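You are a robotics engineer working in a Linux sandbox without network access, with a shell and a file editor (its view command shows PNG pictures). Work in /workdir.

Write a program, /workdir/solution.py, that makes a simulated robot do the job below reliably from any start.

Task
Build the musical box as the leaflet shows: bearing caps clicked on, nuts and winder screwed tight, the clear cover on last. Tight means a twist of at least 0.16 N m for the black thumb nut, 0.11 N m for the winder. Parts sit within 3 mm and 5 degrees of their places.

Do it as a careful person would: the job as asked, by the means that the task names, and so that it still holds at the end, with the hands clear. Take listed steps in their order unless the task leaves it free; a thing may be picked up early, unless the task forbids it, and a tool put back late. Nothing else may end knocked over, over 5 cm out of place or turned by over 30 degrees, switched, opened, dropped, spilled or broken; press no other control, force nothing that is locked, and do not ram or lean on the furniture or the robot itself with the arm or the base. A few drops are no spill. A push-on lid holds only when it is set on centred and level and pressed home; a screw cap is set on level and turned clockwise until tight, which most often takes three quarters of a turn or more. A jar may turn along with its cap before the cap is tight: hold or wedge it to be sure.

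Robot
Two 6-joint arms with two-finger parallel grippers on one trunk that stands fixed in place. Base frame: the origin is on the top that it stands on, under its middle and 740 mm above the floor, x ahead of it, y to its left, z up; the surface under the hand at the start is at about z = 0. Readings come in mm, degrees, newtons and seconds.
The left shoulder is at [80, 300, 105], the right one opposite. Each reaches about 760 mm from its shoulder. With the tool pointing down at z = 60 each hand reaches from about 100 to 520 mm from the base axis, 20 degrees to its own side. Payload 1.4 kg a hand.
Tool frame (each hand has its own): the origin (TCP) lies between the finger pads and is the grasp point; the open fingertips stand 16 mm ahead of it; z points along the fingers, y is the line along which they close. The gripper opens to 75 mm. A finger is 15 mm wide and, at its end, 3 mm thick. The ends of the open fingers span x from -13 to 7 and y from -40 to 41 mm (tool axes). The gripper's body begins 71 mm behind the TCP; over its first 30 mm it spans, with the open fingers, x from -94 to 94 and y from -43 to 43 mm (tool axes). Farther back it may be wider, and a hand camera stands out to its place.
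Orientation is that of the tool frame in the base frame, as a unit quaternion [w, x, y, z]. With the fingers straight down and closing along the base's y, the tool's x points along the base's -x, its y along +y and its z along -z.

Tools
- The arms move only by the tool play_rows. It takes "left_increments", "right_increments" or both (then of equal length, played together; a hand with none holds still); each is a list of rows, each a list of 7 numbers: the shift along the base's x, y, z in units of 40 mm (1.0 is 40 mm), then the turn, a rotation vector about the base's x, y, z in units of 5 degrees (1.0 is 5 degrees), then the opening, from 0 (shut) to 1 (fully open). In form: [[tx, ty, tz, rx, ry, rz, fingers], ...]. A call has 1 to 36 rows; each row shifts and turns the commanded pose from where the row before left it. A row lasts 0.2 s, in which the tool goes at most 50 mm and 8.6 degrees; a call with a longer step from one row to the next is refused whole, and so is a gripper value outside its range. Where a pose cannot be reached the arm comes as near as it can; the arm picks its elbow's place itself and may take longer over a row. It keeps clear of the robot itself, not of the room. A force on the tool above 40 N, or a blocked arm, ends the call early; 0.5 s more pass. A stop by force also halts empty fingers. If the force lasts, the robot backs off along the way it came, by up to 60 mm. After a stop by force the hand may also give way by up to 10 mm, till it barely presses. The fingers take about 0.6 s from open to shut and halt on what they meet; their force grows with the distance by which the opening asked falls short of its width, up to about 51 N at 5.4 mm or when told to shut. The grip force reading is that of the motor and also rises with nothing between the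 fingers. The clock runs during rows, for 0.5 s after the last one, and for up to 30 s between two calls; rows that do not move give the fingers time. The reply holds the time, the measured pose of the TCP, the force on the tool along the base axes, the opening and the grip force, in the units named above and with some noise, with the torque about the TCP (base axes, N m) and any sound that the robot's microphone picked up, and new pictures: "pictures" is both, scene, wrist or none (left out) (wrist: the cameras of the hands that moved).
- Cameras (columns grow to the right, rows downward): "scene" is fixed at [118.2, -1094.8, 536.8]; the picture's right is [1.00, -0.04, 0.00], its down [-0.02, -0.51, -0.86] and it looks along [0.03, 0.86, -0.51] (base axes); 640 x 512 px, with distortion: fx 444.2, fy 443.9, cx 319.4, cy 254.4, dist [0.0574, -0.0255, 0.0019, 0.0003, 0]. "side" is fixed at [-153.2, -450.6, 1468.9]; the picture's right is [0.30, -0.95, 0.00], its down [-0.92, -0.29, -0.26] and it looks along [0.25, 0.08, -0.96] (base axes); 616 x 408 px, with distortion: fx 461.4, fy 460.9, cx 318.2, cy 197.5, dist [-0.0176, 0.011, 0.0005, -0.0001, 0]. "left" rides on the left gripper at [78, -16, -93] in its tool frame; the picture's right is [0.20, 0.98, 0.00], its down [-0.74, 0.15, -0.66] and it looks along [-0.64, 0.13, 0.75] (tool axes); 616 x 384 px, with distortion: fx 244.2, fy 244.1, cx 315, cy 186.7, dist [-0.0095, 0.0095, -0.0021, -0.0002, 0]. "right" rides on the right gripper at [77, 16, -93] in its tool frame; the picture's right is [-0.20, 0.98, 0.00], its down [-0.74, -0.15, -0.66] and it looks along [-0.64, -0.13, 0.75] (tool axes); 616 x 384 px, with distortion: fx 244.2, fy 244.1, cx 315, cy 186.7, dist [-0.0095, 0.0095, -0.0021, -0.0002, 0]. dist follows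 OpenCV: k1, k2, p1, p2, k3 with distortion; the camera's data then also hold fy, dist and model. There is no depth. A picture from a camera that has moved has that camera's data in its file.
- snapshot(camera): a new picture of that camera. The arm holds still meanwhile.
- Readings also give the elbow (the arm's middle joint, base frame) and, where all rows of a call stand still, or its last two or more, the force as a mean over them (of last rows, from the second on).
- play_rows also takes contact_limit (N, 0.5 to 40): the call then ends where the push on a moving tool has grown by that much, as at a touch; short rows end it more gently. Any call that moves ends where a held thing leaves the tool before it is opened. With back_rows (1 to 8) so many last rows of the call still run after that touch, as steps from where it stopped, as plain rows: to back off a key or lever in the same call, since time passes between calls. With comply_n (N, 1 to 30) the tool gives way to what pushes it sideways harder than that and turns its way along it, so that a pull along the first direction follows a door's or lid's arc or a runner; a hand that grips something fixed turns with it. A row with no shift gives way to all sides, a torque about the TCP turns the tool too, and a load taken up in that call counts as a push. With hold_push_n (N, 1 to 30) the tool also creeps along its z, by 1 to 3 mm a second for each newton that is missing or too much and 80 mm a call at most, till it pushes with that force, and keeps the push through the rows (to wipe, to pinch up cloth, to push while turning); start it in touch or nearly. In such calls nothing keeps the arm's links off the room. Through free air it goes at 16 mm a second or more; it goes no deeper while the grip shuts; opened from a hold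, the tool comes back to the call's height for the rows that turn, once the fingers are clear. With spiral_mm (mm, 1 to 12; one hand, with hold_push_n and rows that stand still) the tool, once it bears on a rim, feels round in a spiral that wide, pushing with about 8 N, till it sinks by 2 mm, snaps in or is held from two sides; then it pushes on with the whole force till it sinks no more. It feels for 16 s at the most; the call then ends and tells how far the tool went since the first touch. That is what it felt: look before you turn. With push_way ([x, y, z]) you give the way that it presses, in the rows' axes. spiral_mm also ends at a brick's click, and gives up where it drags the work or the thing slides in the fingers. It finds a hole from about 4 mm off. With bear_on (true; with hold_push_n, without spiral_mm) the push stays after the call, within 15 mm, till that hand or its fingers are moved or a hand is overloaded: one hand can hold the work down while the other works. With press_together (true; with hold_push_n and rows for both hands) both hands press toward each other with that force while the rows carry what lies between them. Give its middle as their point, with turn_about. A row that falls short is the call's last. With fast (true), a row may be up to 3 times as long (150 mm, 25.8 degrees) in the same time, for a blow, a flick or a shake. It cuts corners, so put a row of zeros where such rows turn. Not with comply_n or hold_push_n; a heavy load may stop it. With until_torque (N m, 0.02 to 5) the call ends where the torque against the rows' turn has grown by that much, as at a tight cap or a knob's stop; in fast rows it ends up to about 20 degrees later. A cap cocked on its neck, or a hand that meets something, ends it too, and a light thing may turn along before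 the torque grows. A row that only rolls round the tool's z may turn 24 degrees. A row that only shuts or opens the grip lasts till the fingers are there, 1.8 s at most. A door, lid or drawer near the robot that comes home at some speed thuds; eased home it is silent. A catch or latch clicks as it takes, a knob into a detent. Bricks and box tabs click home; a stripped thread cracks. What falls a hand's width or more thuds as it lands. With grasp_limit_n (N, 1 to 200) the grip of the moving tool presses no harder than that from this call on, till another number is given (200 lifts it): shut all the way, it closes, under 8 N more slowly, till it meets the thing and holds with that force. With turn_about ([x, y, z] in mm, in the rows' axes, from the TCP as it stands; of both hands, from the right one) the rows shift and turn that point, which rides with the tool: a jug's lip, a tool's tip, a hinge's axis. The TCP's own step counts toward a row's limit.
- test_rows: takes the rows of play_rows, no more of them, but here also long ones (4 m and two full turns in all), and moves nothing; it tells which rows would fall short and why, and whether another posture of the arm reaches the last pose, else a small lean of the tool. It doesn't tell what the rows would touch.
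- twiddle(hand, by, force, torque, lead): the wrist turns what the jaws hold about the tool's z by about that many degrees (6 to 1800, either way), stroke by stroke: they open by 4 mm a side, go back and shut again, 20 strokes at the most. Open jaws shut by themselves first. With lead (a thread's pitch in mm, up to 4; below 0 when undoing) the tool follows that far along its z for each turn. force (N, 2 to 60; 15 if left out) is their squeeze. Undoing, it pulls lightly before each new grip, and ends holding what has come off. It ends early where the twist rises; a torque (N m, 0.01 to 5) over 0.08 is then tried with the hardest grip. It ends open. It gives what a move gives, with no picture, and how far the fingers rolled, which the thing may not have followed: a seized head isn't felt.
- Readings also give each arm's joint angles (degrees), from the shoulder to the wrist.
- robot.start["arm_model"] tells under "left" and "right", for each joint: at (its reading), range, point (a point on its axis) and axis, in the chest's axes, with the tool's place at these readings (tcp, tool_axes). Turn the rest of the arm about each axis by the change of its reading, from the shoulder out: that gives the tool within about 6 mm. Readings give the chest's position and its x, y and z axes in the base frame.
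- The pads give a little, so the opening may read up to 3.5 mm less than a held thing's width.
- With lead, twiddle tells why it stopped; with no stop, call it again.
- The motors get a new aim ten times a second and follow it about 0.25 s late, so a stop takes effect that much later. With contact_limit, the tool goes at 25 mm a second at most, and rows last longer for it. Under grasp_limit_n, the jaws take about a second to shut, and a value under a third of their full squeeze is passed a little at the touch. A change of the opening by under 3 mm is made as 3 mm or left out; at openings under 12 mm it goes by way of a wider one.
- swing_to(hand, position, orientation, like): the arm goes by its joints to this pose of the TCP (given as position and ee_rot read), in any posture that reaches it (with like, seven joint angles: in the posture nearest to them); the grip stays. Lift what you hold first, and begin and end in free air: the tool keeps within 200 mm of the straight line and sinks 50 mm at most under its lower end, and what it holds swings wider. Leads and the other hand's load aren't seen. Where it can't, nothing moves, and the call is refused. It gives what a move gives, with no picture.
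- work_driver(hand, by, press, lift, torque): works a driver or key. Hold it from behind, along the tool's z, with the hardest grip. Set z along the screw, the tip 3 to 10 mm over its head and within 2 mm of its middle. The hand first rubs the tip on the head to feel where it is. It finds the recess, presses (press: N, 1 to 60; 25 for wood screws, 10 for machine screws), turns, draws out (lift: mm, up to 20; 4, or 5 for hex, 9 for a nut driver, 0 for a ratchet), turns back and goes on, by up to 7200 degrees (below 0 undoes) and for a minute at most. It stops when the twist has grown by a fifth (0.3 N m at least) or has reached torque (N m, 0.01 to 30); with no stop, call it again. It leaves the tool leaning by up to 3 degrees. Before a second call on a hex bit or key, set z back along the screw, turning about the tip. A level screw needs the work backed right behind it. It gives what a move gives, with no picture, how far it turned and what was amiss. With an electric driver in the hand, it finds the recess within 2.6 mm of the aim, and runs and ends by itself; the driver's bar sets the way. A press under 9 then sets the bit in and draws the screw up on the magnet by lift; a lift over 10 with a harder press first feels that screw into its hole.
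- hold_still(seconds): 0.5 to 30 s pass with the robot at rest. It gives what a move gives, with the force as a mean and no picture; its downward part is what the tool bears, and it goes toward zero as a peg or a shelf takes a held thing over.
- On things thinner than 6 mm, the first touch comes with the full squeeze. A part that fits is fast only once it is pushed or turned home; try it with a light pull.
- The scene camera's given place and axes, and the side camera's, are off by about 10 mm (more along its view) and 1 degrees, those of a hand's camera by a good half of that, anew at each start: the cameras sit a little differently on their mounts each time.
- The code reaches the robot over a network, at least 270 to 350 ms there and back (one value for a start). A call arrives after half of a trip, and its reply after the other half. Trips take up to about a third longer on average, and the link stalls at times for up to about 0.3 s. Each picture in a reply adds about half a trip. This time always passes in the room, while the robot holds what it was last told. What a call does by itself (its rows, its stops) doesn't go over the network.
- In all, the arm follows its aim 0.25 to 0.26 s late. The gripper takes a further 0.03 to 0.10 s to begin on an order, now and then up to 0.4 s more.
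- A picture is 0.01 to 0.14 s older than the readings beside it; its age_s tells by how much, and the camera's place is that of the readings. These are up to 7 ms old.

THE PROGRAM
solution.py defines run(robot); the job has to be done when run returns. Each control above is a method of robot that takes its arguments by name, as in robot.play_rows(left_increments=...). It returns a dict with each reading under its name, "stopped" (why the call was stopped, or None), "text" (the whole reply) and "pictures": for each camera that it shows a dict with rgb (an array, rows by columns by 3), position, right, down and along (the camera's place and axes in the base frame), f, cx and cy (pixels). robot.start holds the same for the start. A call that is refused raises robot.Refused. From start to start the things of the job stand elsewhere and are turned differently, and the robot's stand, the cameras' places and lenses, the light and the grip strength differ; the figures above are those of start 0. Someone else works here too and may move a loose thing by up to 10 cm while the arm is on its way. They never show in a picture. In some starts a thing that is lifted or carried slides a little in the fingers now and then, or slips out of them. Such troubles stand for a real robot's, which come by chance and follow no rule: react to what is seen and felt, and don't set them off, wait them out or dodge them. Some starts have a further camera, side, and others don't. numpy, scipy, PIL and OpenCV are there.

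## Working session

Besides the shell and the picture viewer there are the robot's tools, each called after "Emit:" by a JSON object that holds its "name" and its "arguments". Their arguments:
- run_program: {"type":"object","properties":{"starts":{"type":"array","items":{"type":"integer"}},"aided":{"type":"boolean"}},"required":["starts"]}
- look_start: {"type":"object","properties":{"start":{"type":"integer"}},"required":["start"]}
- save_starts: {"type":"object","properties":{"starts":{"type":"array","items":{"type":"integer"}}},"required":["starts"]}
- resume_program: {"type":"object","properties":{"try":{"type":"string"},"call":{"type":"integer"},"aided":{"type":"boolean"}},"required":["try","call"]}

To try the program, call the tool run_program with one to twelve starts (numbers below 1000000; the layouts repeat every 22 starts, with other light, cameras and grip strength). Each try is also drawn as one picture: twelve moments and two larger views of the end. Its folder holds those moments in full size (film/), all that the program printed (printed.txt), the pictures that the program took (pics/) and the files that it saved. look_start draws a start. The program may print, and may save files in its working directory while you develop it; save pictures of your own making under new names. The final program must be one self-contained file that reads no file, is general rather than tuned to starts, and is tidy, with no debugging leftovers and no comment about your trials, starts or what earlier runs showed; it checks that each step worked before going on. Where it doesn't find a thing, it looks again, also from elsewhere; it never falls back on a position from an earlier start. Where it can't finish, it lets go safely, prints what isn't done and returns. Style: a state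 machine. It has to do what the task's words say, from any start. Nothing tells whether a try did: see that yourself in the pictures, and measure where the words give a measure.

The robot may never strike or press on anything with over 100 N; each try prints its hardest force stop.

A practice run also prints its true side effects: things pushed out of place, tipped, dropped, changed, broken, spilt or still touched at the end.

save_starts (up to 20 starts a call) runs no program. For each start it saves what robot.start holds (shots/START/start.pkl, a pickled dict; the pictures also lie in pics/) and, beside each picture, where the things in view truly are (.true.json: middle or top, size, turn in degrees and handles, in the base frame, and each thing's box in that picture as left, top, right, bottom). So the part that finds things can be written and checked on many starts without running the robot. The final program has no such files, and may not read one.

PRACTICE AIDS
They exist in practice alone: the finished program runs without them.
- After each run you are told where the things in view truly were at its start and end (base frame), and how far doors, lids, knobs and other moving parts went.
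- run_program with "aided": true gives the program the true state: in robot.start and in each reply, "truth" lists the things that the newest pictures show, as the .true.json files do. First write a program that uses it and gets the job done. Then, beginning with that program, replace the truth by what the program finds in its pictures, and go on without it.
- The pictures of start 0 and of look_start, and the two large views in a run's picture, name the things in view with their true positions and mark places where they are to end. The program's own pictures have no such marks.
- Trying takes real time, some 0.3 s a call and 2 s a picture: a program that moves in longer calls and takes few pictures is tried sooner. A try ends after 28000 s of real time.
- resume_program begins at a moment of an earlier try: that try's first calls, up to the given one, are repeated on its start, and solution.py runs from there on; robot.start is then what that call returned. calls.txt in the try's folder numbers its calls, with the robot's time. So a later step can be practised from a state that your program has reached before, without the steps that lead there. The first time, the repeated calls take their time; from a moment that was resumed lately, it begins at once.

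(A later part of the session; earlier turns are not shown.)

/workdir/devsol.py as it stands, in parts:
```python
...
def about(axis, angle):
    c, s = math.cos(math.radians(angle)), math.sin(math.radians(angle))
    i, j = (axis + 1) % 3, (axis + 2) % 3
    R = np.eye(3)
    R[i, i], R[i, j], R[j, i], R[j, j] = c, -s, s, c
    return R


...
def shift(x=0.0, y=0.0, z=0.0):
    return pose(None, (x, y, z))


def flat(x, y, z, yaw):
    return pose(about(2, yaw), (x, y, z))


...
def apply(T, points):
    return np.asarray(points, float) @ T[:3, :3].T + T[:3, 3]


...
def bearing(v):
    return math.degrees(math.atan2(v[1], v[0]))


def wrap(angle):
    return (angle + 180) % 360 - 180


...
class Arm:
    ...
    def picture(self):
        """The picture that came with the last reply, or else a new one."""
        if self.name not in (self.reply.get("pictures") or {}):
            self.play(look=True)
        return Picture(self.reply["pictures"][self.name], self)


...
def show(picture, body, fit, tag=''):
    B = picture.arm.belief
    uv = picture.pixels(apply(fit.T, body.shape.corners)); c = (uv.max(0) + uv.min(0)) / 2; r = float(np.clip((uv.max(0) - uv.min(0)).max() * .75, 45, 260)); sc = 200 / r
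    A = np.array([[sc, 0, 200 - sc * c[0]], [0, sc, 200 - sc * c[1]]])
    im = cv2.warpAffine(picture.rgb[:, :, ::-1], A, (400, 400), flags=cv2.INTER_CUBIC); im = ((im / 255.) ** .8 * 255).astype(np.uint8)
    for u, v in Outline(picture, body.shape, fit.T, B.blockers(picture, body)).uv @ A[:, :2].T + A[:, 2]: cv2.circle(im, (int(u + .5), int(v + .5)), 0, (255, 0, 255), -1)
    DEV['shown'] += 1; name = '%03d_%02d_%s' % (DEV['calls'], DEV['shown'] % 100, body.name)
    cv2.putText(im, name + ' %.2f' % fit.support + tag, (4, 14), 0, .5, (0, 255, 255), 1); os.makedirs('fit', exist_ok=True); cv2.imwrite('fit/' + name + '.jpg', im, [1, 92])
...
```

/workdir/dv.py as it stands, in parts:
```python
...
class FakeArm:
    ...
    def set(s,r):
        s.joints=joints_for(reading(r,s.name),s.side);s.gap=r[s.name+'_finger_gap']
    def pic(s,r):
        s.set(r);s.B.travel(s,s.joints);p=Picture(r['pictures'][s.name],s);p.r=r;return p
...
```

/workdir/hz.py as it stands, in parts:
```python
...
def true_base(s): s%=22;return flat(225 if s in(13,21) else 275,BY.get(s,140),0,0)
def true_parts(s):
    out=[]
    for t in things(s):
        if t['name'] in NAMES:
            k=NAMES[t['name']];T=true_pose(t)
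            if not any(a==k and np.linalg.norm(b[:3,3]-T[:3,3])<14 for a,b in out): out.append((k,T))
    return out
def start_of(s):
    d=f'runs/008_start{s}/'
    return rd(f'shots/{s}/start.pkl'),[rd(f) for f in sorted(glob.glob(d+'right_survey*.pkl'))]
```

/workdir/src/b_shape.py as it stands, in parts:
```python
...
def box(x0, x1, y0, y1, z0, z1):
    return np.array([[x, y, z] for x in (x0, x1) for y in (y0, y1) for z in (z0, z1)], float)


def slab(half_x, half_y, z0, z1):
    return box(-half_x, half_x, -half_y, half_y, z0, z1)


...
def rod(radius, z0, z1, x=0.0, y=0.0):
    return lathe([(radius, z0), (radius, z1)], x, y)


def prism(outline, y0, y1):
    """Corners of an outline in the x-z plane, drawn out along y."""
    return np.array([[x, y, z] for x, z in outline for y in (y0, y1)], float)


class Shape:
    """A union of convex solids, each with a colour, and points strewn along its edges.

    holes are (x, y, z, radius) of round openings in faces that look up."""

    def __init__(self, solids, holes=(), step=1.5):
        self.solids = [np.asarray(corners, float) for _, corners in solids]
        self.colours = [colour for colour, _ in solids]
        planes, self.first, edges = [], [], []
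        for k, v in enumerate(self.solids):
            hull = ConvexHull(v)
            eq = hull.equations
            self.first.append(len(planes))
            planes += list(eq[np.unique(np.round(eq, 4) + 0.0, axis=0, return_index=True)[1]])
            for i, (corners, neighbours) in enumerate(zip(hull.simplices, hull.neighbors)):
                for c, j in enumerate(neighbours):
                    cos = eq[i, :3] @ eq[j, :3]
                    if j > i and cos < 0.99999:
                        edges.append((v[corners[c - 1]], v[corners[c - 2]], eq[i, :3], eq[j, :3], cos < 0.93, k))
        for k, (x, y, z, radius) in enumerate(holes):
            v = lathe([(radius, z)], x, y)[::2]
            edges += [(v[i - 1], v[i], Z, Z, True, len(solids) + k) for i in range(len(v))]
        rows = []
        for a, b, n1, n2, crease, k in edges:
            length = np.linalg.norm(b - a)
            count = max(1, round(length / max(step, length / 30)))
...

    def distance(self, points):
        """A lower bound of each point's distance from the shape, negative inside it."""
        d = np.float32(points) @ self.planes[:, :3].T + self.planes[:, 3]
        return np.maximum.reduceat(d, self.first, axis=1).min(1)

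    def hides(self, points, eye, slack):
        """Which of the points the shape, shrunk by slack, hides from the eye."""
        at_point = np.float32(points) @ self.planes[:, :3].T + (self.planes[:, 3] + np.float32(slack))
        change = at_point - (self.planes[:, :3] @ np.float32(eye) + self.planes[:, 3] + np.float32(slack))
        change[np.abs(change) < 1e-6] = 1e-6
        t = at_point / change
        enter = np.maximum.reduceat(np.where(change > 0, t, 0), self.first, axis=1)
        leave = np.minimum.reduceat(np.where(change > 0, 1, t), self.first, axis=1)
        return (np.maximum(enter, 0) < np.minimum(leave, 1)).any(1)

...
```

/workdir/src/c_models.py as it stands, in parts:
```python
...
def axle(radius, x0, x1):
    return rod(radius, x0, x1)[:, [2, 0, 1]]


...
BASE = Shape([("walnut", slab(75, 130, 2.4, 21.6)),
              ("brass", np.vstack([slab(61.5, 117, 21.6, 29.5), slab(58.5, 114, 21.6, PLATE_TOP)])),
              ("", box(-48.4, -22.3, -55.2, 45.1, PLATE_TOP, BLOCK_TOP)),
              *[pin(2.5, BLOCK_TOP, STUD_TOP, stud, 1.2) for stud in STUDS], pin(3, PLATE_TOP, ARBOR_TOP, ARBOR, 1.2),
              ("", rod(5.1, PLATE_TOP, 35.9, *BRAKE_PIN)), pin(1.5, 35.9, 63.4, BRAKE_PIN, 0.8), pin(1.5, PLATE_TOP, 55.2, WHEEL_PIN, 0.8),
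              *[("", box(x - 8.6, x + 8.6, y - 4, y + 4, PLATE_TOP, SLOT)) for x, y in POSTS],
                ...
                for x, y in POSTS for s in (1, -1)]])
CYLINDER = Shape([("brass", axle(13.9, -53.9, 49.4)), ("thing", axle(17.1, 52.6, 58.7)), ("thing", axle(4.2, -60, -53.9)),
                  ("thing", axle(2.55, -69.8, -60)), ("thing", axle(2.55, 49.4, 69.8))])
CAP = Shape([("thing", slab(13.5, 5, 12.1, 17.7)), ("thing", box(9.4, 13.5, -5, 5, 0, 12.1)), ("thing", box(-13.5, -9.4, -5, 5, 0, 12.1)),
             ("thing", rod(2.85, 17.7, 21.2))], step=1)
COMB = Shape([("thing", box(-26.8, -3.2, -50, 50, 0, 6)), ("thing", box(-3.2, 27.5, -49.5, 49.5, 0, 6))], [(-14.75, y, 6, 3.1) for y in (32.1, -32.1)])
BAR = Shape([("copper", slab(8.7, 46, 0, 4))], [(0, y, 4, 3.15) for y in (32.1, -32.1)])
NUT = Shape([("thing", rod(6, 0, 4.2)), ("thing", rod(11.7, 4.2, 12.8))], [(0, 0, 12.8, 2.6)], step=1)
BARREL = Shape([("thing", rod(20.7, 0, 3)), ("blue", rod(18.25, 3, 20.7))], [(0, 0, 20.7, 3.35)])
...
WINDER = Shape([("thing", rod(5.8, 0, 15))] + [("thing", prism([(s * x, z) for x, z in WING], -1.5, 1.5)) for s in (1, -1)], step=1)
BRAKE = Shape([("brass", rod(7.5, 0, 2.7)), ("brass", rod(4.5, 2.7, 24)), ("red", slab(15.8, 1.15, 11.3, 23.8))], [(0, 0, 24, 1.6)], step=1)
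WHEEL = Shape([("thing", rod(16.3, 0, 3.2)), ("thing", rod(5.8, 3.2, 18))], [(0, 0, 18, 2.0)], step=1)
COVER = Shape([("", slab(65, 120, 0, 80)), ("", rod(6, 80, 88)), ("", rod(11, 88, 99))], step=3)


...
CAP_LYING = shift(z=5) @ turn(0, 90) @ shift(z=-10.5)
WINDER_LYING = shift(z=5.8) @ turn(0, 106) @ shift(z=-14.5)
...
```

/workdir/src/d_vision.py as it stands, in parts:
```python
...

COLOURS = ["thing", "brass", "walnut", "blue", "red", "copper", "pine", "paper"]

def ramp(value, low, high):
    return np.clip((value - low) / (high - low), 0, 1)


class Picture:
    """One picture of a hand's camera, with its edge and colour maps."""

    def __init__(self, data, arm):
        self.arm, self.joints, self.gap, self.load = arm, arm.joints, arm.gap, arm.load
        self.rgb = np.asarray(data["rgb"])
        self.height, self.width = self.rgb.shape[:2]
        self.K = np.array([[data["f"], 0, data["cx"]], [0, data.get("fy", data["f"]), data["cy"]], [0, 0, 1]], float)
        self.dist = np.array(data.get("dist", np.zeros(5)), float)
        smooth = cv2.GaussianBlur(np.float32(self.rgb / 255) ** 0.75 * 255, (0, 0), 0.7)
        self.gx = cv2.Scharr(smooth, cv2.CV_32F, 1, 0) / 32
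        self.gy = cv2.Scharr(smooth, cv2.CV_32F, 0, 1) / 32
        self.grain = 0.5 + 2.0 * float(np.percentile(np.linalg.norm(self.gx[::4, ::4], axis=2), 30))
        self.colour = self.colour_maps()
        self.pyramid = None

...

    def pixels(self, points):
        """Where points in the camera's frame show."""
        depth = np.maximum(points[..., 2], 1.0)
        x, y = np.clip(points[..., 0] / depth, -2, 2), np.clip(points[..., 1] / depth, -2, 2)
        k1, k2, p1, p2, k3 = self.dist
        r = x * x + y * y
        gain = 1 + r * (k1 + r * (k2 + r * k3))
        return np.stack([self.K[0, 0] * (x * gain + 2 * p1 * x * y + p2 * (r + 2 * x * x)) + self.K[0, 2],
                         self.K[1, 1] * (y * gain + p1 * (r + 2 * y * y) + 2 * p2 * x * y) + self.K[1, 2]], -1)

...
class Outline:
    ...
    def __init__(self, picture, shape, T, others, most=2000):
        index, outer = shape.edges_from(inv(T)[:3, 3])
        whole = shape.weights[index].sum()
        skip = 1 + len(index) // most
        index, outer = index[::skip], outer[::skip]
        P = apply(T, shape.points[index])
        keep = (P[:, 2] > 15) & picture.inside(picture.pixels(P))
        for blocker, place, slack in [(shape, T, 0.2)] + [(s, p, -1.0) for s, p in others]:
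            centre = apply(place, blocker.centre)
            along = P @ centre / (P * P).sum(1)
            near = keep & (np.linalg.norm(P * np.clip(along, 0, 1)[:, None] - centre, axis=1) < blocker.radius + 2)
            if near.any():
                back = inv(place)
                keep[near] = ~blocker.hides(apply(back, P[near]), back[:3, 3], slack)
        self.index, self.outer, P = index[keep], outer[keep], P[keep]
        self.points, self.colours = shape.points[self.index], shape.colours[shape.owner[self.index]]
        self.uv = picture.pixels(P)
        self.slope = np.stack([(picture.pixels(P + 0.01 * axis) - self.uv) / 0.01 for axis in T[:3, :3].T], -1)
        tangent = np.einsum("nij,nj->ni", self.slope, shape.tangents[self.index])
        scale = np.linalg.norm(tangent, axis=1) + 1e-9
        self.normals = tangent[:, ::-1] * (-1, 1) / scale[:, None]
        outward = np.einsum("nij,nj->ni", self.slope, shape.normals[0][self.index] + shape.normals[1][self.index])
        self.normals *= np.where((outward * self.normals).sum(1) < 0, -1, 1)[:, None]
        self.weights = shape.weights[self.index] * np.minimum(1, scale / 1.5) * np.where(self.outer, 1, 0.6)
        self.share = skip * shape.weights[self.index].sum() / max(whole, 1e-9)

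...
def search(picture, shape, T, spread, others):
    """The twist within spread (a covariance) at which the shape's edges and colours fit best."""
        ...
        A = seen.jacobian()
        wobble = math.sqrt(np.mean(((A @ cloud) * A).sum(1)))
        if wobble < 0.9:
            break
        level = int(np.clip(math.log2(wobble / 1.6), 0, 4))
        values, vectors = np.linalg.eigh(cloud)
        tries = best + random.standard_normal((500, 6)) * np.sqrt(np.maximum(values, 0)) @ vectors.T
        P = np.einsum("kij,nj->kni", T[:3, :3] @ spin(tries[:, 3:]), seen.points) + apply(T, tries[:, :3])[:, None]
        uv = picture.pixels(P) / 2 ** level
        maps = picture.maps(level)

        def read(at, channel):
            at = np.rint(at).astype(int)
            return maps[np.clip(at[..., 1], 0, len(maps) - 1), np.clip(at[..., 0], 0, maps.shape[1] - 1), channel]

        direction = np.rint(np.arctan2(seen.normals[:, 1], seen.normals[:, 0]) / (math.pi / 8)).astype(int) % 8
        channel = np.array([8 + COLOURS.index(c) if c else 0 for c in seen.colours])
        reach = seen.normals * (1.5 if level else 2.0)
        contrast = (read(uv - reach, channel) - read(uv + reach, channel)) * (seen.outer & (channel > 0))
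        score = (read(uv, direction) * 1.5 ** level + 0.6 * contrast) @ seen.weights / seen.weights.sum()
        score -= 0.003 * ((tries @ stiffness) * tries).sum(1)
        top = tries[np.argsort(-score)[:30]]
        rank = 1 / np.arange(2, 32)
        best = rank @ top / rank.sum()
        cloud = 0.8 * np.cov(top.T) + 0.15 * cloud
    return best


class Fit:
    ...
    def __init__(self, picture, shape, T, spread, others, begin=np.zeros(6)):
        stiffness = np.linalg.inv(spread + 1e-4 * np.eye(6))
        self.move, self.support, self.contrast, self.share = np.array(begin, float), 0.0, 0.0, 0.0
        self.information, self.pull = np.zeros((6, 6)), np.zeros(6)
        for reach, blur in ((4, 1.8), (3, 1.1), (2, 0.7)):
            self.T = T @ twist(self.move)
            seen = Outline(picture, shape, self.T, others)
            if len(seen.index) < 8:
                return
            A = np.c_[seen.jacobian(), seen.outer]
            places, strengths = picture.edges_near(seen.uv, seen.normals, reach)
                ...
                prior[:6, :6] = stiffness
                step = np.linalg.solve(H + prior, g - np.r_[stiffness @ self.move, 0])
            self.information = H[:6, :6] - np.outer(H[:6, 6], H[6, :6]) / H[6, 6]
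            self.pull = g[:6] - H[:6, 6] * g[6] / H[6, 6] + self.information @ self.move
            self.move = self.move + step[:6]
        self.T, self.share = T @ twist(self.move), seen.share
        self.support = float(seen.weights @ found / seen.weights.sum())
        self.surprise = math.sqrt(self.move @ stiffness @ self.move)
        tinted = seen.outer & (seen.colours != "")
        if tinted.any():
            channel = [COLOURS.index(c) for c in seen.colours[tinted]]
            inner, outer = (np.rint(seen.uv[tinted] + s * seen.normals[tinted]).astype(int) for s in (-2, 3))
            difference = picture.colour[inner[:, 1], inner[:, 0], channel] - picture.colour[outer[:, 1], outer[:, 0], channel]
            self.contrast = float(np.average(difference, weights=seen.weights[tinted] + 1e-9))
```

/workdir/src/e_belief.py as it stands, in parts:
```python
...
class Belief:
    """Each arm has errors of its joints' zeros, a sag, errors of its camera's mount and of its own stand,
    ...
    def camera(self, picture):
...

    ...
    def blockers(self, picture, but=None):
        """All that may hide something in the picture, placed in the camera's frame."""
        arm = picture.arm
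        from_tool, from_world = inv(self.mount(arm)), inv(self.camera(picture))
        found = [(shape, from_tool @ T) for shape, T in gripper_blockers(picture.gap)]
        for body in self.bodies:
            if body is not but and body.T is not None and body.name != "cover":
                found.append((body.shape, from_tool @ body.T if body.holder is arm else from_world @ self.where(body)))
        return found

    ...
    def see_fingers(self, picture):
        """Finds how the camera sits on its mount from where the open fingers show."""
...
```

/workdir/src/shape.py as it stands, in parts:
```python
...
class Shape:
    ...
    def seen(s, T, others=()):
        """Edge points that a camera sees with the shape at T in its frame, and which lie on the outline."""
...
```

```bash
cd /workdir; cp -r src old/src_1228; python3 - <<'E'
import re
p='src/b_shape.py';s=open(p).read()
s=s.replace('''    holes are (x, y, z, radius) of round openings in faces that look up."""

    def __init__(self, solids, holes=(), step=1.5):
        self.solids = [np.asarray(corners, float) for _, corners in solids]
        self.colours = [colour for colour, _ in solids]
        planes, self.first, edges = [], [], []
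        for k, v in enumerate(self.solids):
            hull = ConvexHull(v)
            eq = hull.equations
            self.first.append(len(planes))
            planes += list(eq[np.unique(np.round(eq, 4) + 0.0, axis=0, return_index=True)[1]])
''','''    holes are (x, y, z, radius) of round openings in faces that look up; glass is one more solid, which doesn't show."""

    def __init__(self, solids, holes=(), step=1.5, glass=None):
        self.solids = [np.asarray(corners, float) for _, corners in solids]
        self.colours = [colour for colour, _ in solids]
        planes, self.first, edges = [], [], []
        for k, v in enumerate(self.solids + ([] if glass is None else [glass])):
            hull = ConvexHull(v)
            eq = hull.equations
            self.first.append(len(planes))
            planes += list(eq[np.unique(np.round(eq, 4) + 0.0, axis=0, return_index=True)[1]])
''')
s=s.replace("if j > i and cos < 0.99999:","if j > i and cos < 0.99999 and v is not glass:")
s=s.replace('''    def distance(self, points):
        """A lower bound of each point's distance from the shape, negative inside it."""
        d = np.float32(points) @ self.planes[:, :3].T + self.planes[:, 3]
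        return np.maximum.reduceat(d, self.first, axis=1).min(1)
''','''    def distances(self, points):
        """A lower bound of each point's distance from each solid, negative inside it."""
        return np.maximum.reduceat(np.float32(points) @ self.planes[:, :3].T + self.planes[:, 3], self.first, axis=1)

    def distance(self, points):
        return self.distances(points).min(1)
''')
s=s.replace("return (np.maximum(enter, 0) < np.minimum(leave, 1)).any(1)","return (np.maximum(enter, 0) < np.minimum(leave, 1))[:, :len(self.solids)].any(1)")
open(p,'w').write(s)

p='src/d_vision.py';s=open(p).read()
s=s.replace('''COLOURS = ["thing", "brass", "walnut", "blue", "red", "copper", "pine", "paper"]''','''COLOURS = ["table", "black", "steel", "white", "brass", "walnut", "blue", "red", "copper", "pine"]''')
a=s.index("        self.colour = self.colour_maps()");b=s.index("    def pixels(self")
s=s[:a]+'''        self.pyramid = [np.float16(np.concatenate([self.edge_maps(), self.colour_maps()], -1))]
        self.colour = self.pyramid[0][..., 8:]

    def colour_maps(self):
        """How much each pixel looks like each material; the green table sets the white balance."""
        log = np.log(cv2.GaussianBlur(np.float32(self.rgb), (0, 0), 0.8) + 8)
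        red, blue = log[..., 0] - log[..., 1], log[..., 2] - log[..., 1]
        green = (red < -0.09) & (red > -0.4) & (blue < 0) & (blue > -0.3) & (log[..., 1] > 3.7)
        r0, b0, l0 = (float(np.median(v[green])) for v in (red, blue, log[..., 1])) if green.mean() > 0.02 else (-0.2, -0.11, 4.7)
        red, blue, light = red - r0, blue - b0, log[..., 1] - l0
        thing = np.maximum(ramp(red / -r0, 0.3, 0.65), ramp(np.abs(blue), 0.15, 0.25))
        grey = thing * ramp(-red, -0.38, -0.3) * ramp(blue, -0.12, -0.02) * ramp(-blue, -0.35, -0.25)
        warm = ramp(red, 0.12, 0.22)
        maps = {"table": (1 - thing) * ramp(light, -1.3, -0.9),
                "black": grey * ramp(-light, 0.3, 0.55),
                "steel": grey * ramp(light, -0.75, -0.45),
                "white": grey * ramp(light, 0.2, 0.42),
                "brass": warm * ramp(-blue - 1.2 * (red - 0.2), 0.08, 0.22),
                "walnut": ramp(red, 0.32, 0.45) * ramp(blue + 0.7 * red, -0.05, 0.08),
                "blue": ramp(blue, 0.25, 0.4),
                "red": ramp(red + blue, 0.35, 0.6) * ramp(red, 0.65, 0.85),
                "copper": ramp(red, 0.5, 0.62) * ramp(-blue, 0.15, 0.3),
                "pine": warm * ramp(-blue, 0.03, 0.1) * ramp(blue, -0.6, -0.42) * ramp(-red, -0.58, -0.48)}
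        return np.stack([maps[name] for name in COLOURS], -1)

    def edge_maps(self):
        """Edges by their direction, in 8 channels."""
        xx, yy, xy = (np.einsum("ijk,ijk->ij", a, b) for a, b in ((self.gx, self.gx), (self.gy, self.gy), (self.gx, self.gy)))
        total = xx + yy + 1e-6
        strength = total / (total + (3 * self.grain) ** 2)
        c, s = (xx - yy) / total, 2 * xy / total
        along = [np.maximum(0, c * math.cos(k * math.pi / 4) + s * math.sin(k * math.pi / 4)) for k in range(8)]
        edges = np.stack([strength * a * a * a for a in along], -1)
        return cv2.GaussianBlur(edges - cv2.blur(edges, (21, 21)), (0, 0), 0.8)

    def read(self, uv, channel, level=0):
        """The edge and colour maps at some pixels, blurred over 2 ** level pixels."""
        while len(self.pyramid) <= level:
            self.pyramid.append(np.float16(cv2.pyrDown(np.float32(self.pyramid[-1]))))
        maps, at = self.pyramid[level], np.rint(uv / 2 ** level).astype(int)
        return np.float32(maps[np.clip(at[..., 1], 0, len(maps) - 1), np.clip(at[..., 0], 0, maps.shape[1] - 1), channel])

    def silhouette(self, shape, T):
        """For each pixel, the number of the solid that shows there, counted from 1; the shape is at T in the camera's frame."""
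        image = np.zeros((self.height, self.width), np.uint8)
        for k in np.argsort([-np.linalg.norm(apply(T, solid.mean(0))) for solid in shape.solids]):
            points = apply(T, np.vstack([shape.solids[k], shape.points[shape.owner == k]]))
            if (points[:, 2] > 5).sum() > 2:
                cv2.fillConvexPoly(image, cv2.convexHull(np.int32(self.pixels(points[points[:, 2] > 5]) * 8)), int(k + 1), shift=3)
        return image

'''+s[b:]
a=s.index("        uv = picture.pixels(P) / 2 ** level");b=s.index("        score -= 0.003")
s=s[:a]+'''        uv = picture.pixels(P)
        direction = np.rint(np.arctan2(seen.normals[:, 1], seen.normals[:, 0]) / (math.pi / 8)).astype(int) % 8
        channel = np.array([channel_of(c) if c else 0 for c in seen.colours])
        reach = seen.normals * max(2.0, 1.5 * 2 ** level)
        contrast = (picture.read(uv - reach, channel, level) - picture.read(uv + reach, channel, level)) * (seen.outer & (channel > 0))
        score = (picture.read(uv, direction, level) * 1.5 ** level + 0.6 * contrast) @ seen.weights / seen.weights.sum()
'''+s[b:]
s=s.replace('''class Picture:''','''def channel_of(colour):
    return 8 + COLOURS.index(colour)


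class Picture:''')
a=s.index("        tinted = seen.outer")
s=s[:a]+'''

def likeness(picture, shape, T, others):
    """How far the shape at T covers its own colours in the picture, and how far these end at its outline; both 0 to 1."""
    own = picture.silhouette(shape, T)
    hidden = np.zeros(own.shape, bool)
    for blocker, place in others:
        if np.linalg.norm(apply(place, blocker.centre)) < np.linalg.norm(apply(T, shape.centre)) - 5 and blocker is not BASE:
            hidden |= picture.silhouette(blocker, place) > 0
    near, far = (cv2.dilate(np.uint8(own > 0), np.ones((size, size), np.uint8)) > 0 for size in (3, 11))
    channels = np.array([0] + [COLOURS.index(c) if c else 0 for c in shape.colours])
    rows, columns = np.nonzero((channels[own] > 0) & ~hidden)
    ring = picture.colour[far & ~near & ~hidden][:, np.unique(channels[channels > 0])]
    if len(rows) < 10 or len(ring) < 10:
        return 0.0, 0.0
    return float(np.float32(picture.colour[rows, columns, channels[own[rows, columns]]]).mean()), 1 - float(np.float32(ring).max(1).mean())
'''
s=s.replace("self.move, self.support, self.contrast, self.share = np.array(begin, float), 0.0, 0.0, 0.0","self.move, self.support, self.share, self.surprise = np.array(begin, float), 0.0, 0.0, 0.0")
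open(p,'w').write(s)

p='src/e_belief.py';s=open(p).read()
s=s.replace(' and body.name != "cover"','')
open(p,'w').write(s)

p='src/c_models.py';s=open(p).read()
s=s.replace('''CYLINDER = Shape([("brass", axle(13.9, -53.9, 49.4)), ("thing", axle(17.1, 52.6, 58.7)), ("thing", axle(4.2, -60, -53.9)),
                  ("thing", axle(2.55, -69.8, -60)), ("thing", axle(2.55, 49.4, 69.8))])''','''CYLINDER = Shape([("brass", axle(13.9, -53.9, 49.4)), ("black", axle(17.1, 52.6, 58.7)), ("", axle(4.2, -60, -53.9)),
                  ("steel", axle(2.55, -69.8, -60)), ("steel", axle(2.55, 49.4, 69.8))])''')
def sub(name,a,b):
    global s
    i=s.index('\n'+name+' = ');j=re.search(r'\n[A-Z\n]',s[i+1:]).start()+i+1
    s=s[:i]+s[i:j].replace(a,b)+s[j:]
sub('CAP','"thing"','"steel"');sub('COMB','"thing"','"steel"');sub('NUT','"thing"','"black"');sub('BARREL','"thing"','""');sub('WINDER','"thing"','"steel"');sub('WHEEL','"thing"','"white"')
s=s.replace('''COVER = Shape([("", slab(65, 120, 0, 80)), ("", rod(6, 80, 88)), ("", rod(11, 88, 99))], step=3)
''','''COVER = Shape([*[("brass", box(62 * s, 65 * s, -120, 120, z, z + 3)) for s in (1, -1) for z in (0, 77)],
               *[("brass", box(-65, 65, 117 * s, 120 * s, z, z + 3)) for s in (1, -1) for z in (0, 77)],
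               *[("brass", box(62 * s, 65 * s, 117 * t, 120 * t, 0, 80)) for s in (1, -1) for t in (1, -1)],
               ("", rod(6, 80, 88)), ("white", rod(11, 88, 99))], step=3, glass=slab(65, 120, 0, 80))
COMB_REST = Shape([("pine", slab(50, 45, 0, 6)), *[("pine", box(-50, 50, 12 * s, 22 * s, 6, 14)) for s in (1, -1)]], step=3)
CYLINDER_REST = Shape([("pine", slab(50, 22, 0, 5)), *[("pine", box(36 * s, 44 * s, 12 * t, 20 * t, 5, 14)) for s in (1, -1) for t in (1, -1)]], step=3)
LEAFLET = Shape([("white", prism([(0, 0), (4, 0), (172, 263), (168, 265)], -210, 210))], step=8, glass=prism([(0, 0), (193, 0), (168, 265)], -210, 210))
''')
open(p,'w').write(s)
E
cat > src/h_find.py <<'E'


# ---------------------------------------------------------------- finding things

class Stencil:
    """Points inside a thing as it lies, with their colours, and points just beside it: a quick test of many places."""

    def __init__(self, shape, rest, yaws):
        self.rest, self.yaws, self.step = rest, np.array(yaws), shape.radius / 6
        random, corners = np.random.default_rng(0), apply(rest, shape.corners)
        self.top = corners[:, 2].max()
        inside = {}
        for k, solid in enumerate(shape.solids):
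            points = random.uniform(solid.min(0), solid.max(0), (200, 3))
            above = points[:, None] + np.linspace(0, self.top, 12)[:, None] * rest[2, :3]
            covers = shape.distances(above.reshape(-1, 3)).reshape(200, 12, -1)[..., :len(shape.solids)] < 0
            good = covers[:, 0, k] & ~np.delete(covers, k, 2)[:, 1:].any((1, 2))
            inside.setdefault(shape.colours[k], []).extend(points[good][:math.ceil(good.mean() * np.prod(np.sort(np.ptp(solid, axis=0))[1:]))])
        inside = {colour: random.permutation(points)[:16] for colour, points in inside.items() if colour and len(points) > 40}
        self.inside = apply(rest, np.vstack(list(inside.values())))
        self.channels = np.concatenate([[channel_of(colour)] * len(points) for colour, points in inside.items()])
        points = random.uniform(corners.min(0) - 2 * self.step, corners.max(0) + 2 * self.step, (600, 3)) * (1, 1, 0)
        columns = apply(inv(rest), points[:, None] + np.linspace(0, self.top, 12)[:, None] * Z)
        gaps = shape.distance(columns.reshape(-1, 3)).reshape(600, 12).min(1)
        self.beside = points[(gaps > 0.6 * self.step) & (gaps < 1.6 * self.step)][:24]
        self.beside_channels = self.channels[np.argmin(np.linalg.norm(self.beside[:, None, :2] - self.inside[:, :2], axis=2), 1)]

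    def best(self, picture, camera, bare, region):
        """The likeliest poses in a picture, with their scores. region tells which places on the table come into question."""
        view, eye = inv(camera), camera[:3, 3]
        along = np.arange(-SIGHT, SIGHT, self.step)
        places = np.stack(np.meshgrid(along + eye[0], along + eye[1], [0.0]), -1).reshape(-1, 3)
        places = places[(np.linalg.norm(places - eye, axis=1) < SIGHT + 3 * self.step) & region(places)]
        middles = apply(view, places + self.inside.mean(0) * Z)
        places, uv = (v[middles[:, 2] > 30] for v in (places, picture.pixels(middles)))
        level = int(np.clip(math.log2(self.step * picture.K[0, 0] / 500), 0, 4))
        tint = np.max([picture.read(uv, channel, min(level + 2, 5)) for channel in set(self.channels)], 0)
        places = places[picture.inside(uv) & (tint > 0.1) & (picture.read(uv, channel_of("table"), min(level + 4, 6)) > 0.04)]
        if not len(places):
            return []
        scores = []
        for yaw in self.yaws:
            R = about(2, yaw)
            beside = places[:, None] + self.beside @ R.T
            beside[..., 2] = self.top * (((places - eye) @ R @ self.beside.T) > 0)
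            means = []
            for points, channels in ((places[:, None] + self.inside @ R.T, self.channels), (beside, self.beside_channels)):
                uv = picture.pixels(apply(view, points))
                at = np.clip(np.rint(uv).astype(int), 0, (picture.width - 1, picture.height - 1))
                shown = picture.inside(uv, 0) & bare[at[..., 1], at[..., 0]]
                prior = 0.0 if channels is self.channels else 0.5
                means.append(((picture.read(uv, channels, level) * shown).sum(1) + 3 * prior) / (shown.sum(1) + 3))
            scores.append(means[0] - means[1])
        score, yaws = np.max(scores, 0), self.yaws[np.argmax(scores, 0)]
        found = []
        while len(found) < 4 and score.max() > 0.05:
            i = np.argmax(score)
            found.append((float(score[i]), flat(*places[i], yaws[i]) @ self.rest))
            score[np.linalg.norm(places - places[i], axis=1) < 5 * self.step] = 0
        return found


SIGHT = 430.0
E
cat > t18.py <<'E'
exec(open('hz.py').read())
SP={'base':(BASE,np.eye(4),range(0,360,15)),'cover':(COVER,np.eye(4),range(0,180,10)),'comb':(COMB,shift(z=14),range(0,360,15)),'bar':(BAR,shift(z=14),range(0,180,10)),'cylinder':(CYLINDER,shift(z=17),range(0,360,10)),
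'barrel':(BARREL,np.eye(4),[0]),'brake':(BRAKE,np.eye(4),range(0,180,15)),'wheel':(WHEEL,np.eye(4),[0]),'nut':(NUT,np.eye(4),[0]),'winder':(WINDER,WINDER_LYING,range(0,360,20)),'cap':(CAP,CAP_LYING,range(0,360,20))}
ST={k:Stencil(*v) for k,v in SP.items()}
for k,v in ST.items(): print(k,len(v.inside),len(v.beside),set(v.channels))
for s in map(int,sys.argv[1:]):
    start,rs=start_of(s);B=Belief();A=FakeArm(B,'right',start);B.see_fingers(A.pic(start))
    t=time.time();P=[A.pic(r) for r in rs];print('start',s,'pics',time.time()-t)
    bare=[]
    for p in P:
        m=np.ones((p.height,p.width),bool)
        for sh,T in B.blockers(p): m&=p.silhouette(sh,T)==0
        bare.append(m)
    tp=true_parts(s)+[('base',true_base(s))]
    for k,st in ST.items():
        t=time.time();F=sorted([(sc,i,T) for i,p in enumerate(P) for sc,T in st.best(p,B.camera(p),bare[i],lambda x:x[:,0]>-60)],key=lambda f:-f[0]);o=[]
        for sc,i,T in F[:10]:
            d,a=min((np.linalg.norm(T[:2,3]-U[:2,3]),wrap(bearing(T[:,0])-bearing(U[:,0]))) for n,U in tp if n==k)
            n2=min(tp,key=lambda u:np.linalg.norm(T[:2,3]-u[1][:2,3]))
            o.append('%.2f/%d:'%(sc,i)+('%.0f,%.0f'%(d,a) if d<45 else n2[0] if np.linalg.norm(T[:2,3]-n2[1][:2,3])<60 else '?'))
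        print(' ',k,'%.1fs'%(time.time()-t),' '.join(o))
E
MODS=abcdeh python3 t18.py 0 4
```

```text
base 32 24 {np.int64(12), np.int64(13)}
cover 32 24 {np.int64(11), np.int64(12)}
comb 16 24 {np.int64(10)}
bar 16 24 {np.int64(16)}
cylinder 48 24 {np.int64(9), np.int64(10), np.int64(12)}
barrel 16 24 {np.int64(14)}
brake 32 24 {np.int64(12), np.int64(15)}
wheel 16 24 {np.int64(11)}
nut 16 24 {np.int64(9)}
winder 16 24 {np.int64(10)}
cap 16 24 {np.int64(10)}
start 0 pics 0.89235520362854
  base 0.9s 0.44/4:33,-180 0.43/2:28,165 0.42/3:18,0 0.42/8:? 0.40/5:base 0.38/6:40,165 0.35/0:? 0.34/2:? 0.32/3:? 0.29/2:?
  cover 0.2s 0.49/7:16,-1 0.46/3:bar 0.44/7:cap 0.43/7:? 0.41/6:? 0.41/1:bar 0.40/7:? 0.38/4:base 0.38/8:? 0.35/3:?
  comb 1.3s 0.76/8:24,-15 0.74/1:45,-15 0.74/7:15,-180 0.74/3:? 0.71/3:31,0 0.71/2:8,0 0.69/5:? 0.64/4:? 0.59/5:? 0.58/8:?
  bar 0.2s 0.75/3:comb 0.73/8:22,0 0.71/1:40,0 0.70/7:19,170 0.66/2:8,170 0.42/8:nut 0.37/1:34,160 0.37/2:bar 0.36/7:35,0 0.33/3:brake
  cylinder 2.6s 0.53/5:? 0.51/8:? 0.51/6:base 0.50/1:? 0.49/6:? 0.48/6:? 0.48/8:winder 0.47/8:? 0.47/1:? 0.47/3:base
  barrel 0.1s 0.78/0:44,-92 0.74/1:19,-92 0.67/2:14,-92 0.38/2:31,-92 0.25/1:10,-92 0.23/0:43,-92 0.22/4:? 0.22/0:24,-92 0.15/0:barrel 0.15/1:28,-92
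  brake 0.9s 0.63/7:8,179 0.46/3:? 0.40/6:? 0.40/1:cylinder 0.40/6:? 0.38/3:? 0.37/3:? 0.36/4:? 0.36/0:cylinder 0.36/3:25,-166
  wheel 0.1s 0.78/1:34,-63 0.76/2:20,-63 0.75/7:32,-63 0.74/8:10,-63 0.64/7:? 0.63/6:? 0.59/8:? 0.58/7:? 0.58/5:? 0.57/1:28,-63
  nut 0.3s 0.75/8:27,-171 0.74/0:nut 0.68/7:19,-171 0.65/1:13,-31 0.40/4:? 0.37/0:cylinder 0.36/7:7,-171 0.30/1:cylinder 0.29/0:38,-31 0.29/3:?
  winder 3.9s 0.78/8:26,88 0.75/7:wheel 0.75/2:wheel 0.71/8:wheel 0.69/2:cap 0.68/1:cap 0.68/1:wheel 0.64/4:? 0.63/4:? 0.63/5:?
  cap 4.7s 0.78/1:28,14 0.72/2:4,-6 0.71/2:2,8 0.66/3:32,8 0.65/1:30,8 0.63/3:34,54 0.61/8:winder 0.57/1:? 0.55/5:? 0.54/7:wheel
start 4 pics 1.0746896266937256
  base 0.7s 0.59/3:? 0.49/6:? 0.43/4:base 0.42/2:? 0.41/5:14,0 0.36/6:? 0.32/6:? 0.31/2:? 0.29/3:? 0.28/3:?
  cover 0.2s 0.46/6:nut 0.44/7:brake 0.44/2:brake 0.43/5:? 0.43/6:? 0.43/2:? 0.41/4:? 0.40/1:? 0.40/6:? 0.39/3:?
  comb 1.0s 0.77/6:14,15 0.76/2:15,-165 0.74/5:40,15 0.73/7:10,0 0.70/8:? 0.65/4:? 0.65/5:? 0.64/3:? 0.61/3:6,-105 0.61/6:?
  bar 0.3s 0.76/6:12,0 0.74/5:31,0 0.73/2:17,10 0.70/6:? 0.69/7:14,10 0.67/3:? 0.65/6:44,10 0.65/5:? 0.61/6:? 0.59/3:?
  cylinder 2.1s 0.53/7:? 0.50/6:? 0.49/6:brake 0.47/6:? 0.45/2:? 0.44/3:comb 0.44/7:? 0.43/7:? 0.42/7:? 0.41/6:?
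  barrel 0.1s 0.79/2:4,-40 0.73/3:14,-40 0.50/4:37,-40 0.34/3:33,-40 0.27/2:19,-40 0.26/4:34,-40 0.21/2:16,-40 0.19/4:? 0.16/3:28,-40 0.14/2:20,-40
  brake 0.7s 0.71/7:20,-1 0.56/5:33,29 0.52/3:comb 0.47/3:cylinder 0.42/2:cylinder 0.41/3:cylinder 0.41/7:18,-46 0.40/6:cylinder 0.37/5:? 0.37/6:cylinder
  wheel 0.1s 0.79/3:6,-22 0.79/4:13,-22 0.67/7:? 0.66/7:? 0.66/7:? 0.64/6:? 0.64/7:? 0.60/4:28,-22 0.59/6:? 0.56/6:?
  nut 0.3s 0.77/3:2,-37 0.75/6:23,19 0.75/7:7,19 0.72/4:22,-37 0.50/1:? 0.48/5:? 0.42/5:? 0.42/3:nut 0.41/5:30,19 0.40/5:?
  winder 1.8s 0.79/6:14,-1 0.73/4:wheel 0.73/2:8,-1 0.73/3:22,-21 0.73/3:wheel 0.69/7:6,-1 0.63/2:cap 0.60/2:comb 0.60/2:cap 0.60/5:?
  cap 2.1s 0.73/3:20,16 0.69/1:16,16 0.68/2:7,-4 0.63/3:winder 0.62/2:winder 0.62/6:? 0.62/6:winder 0.60/4:? 0.60/3:? 0.58/7:winder
```

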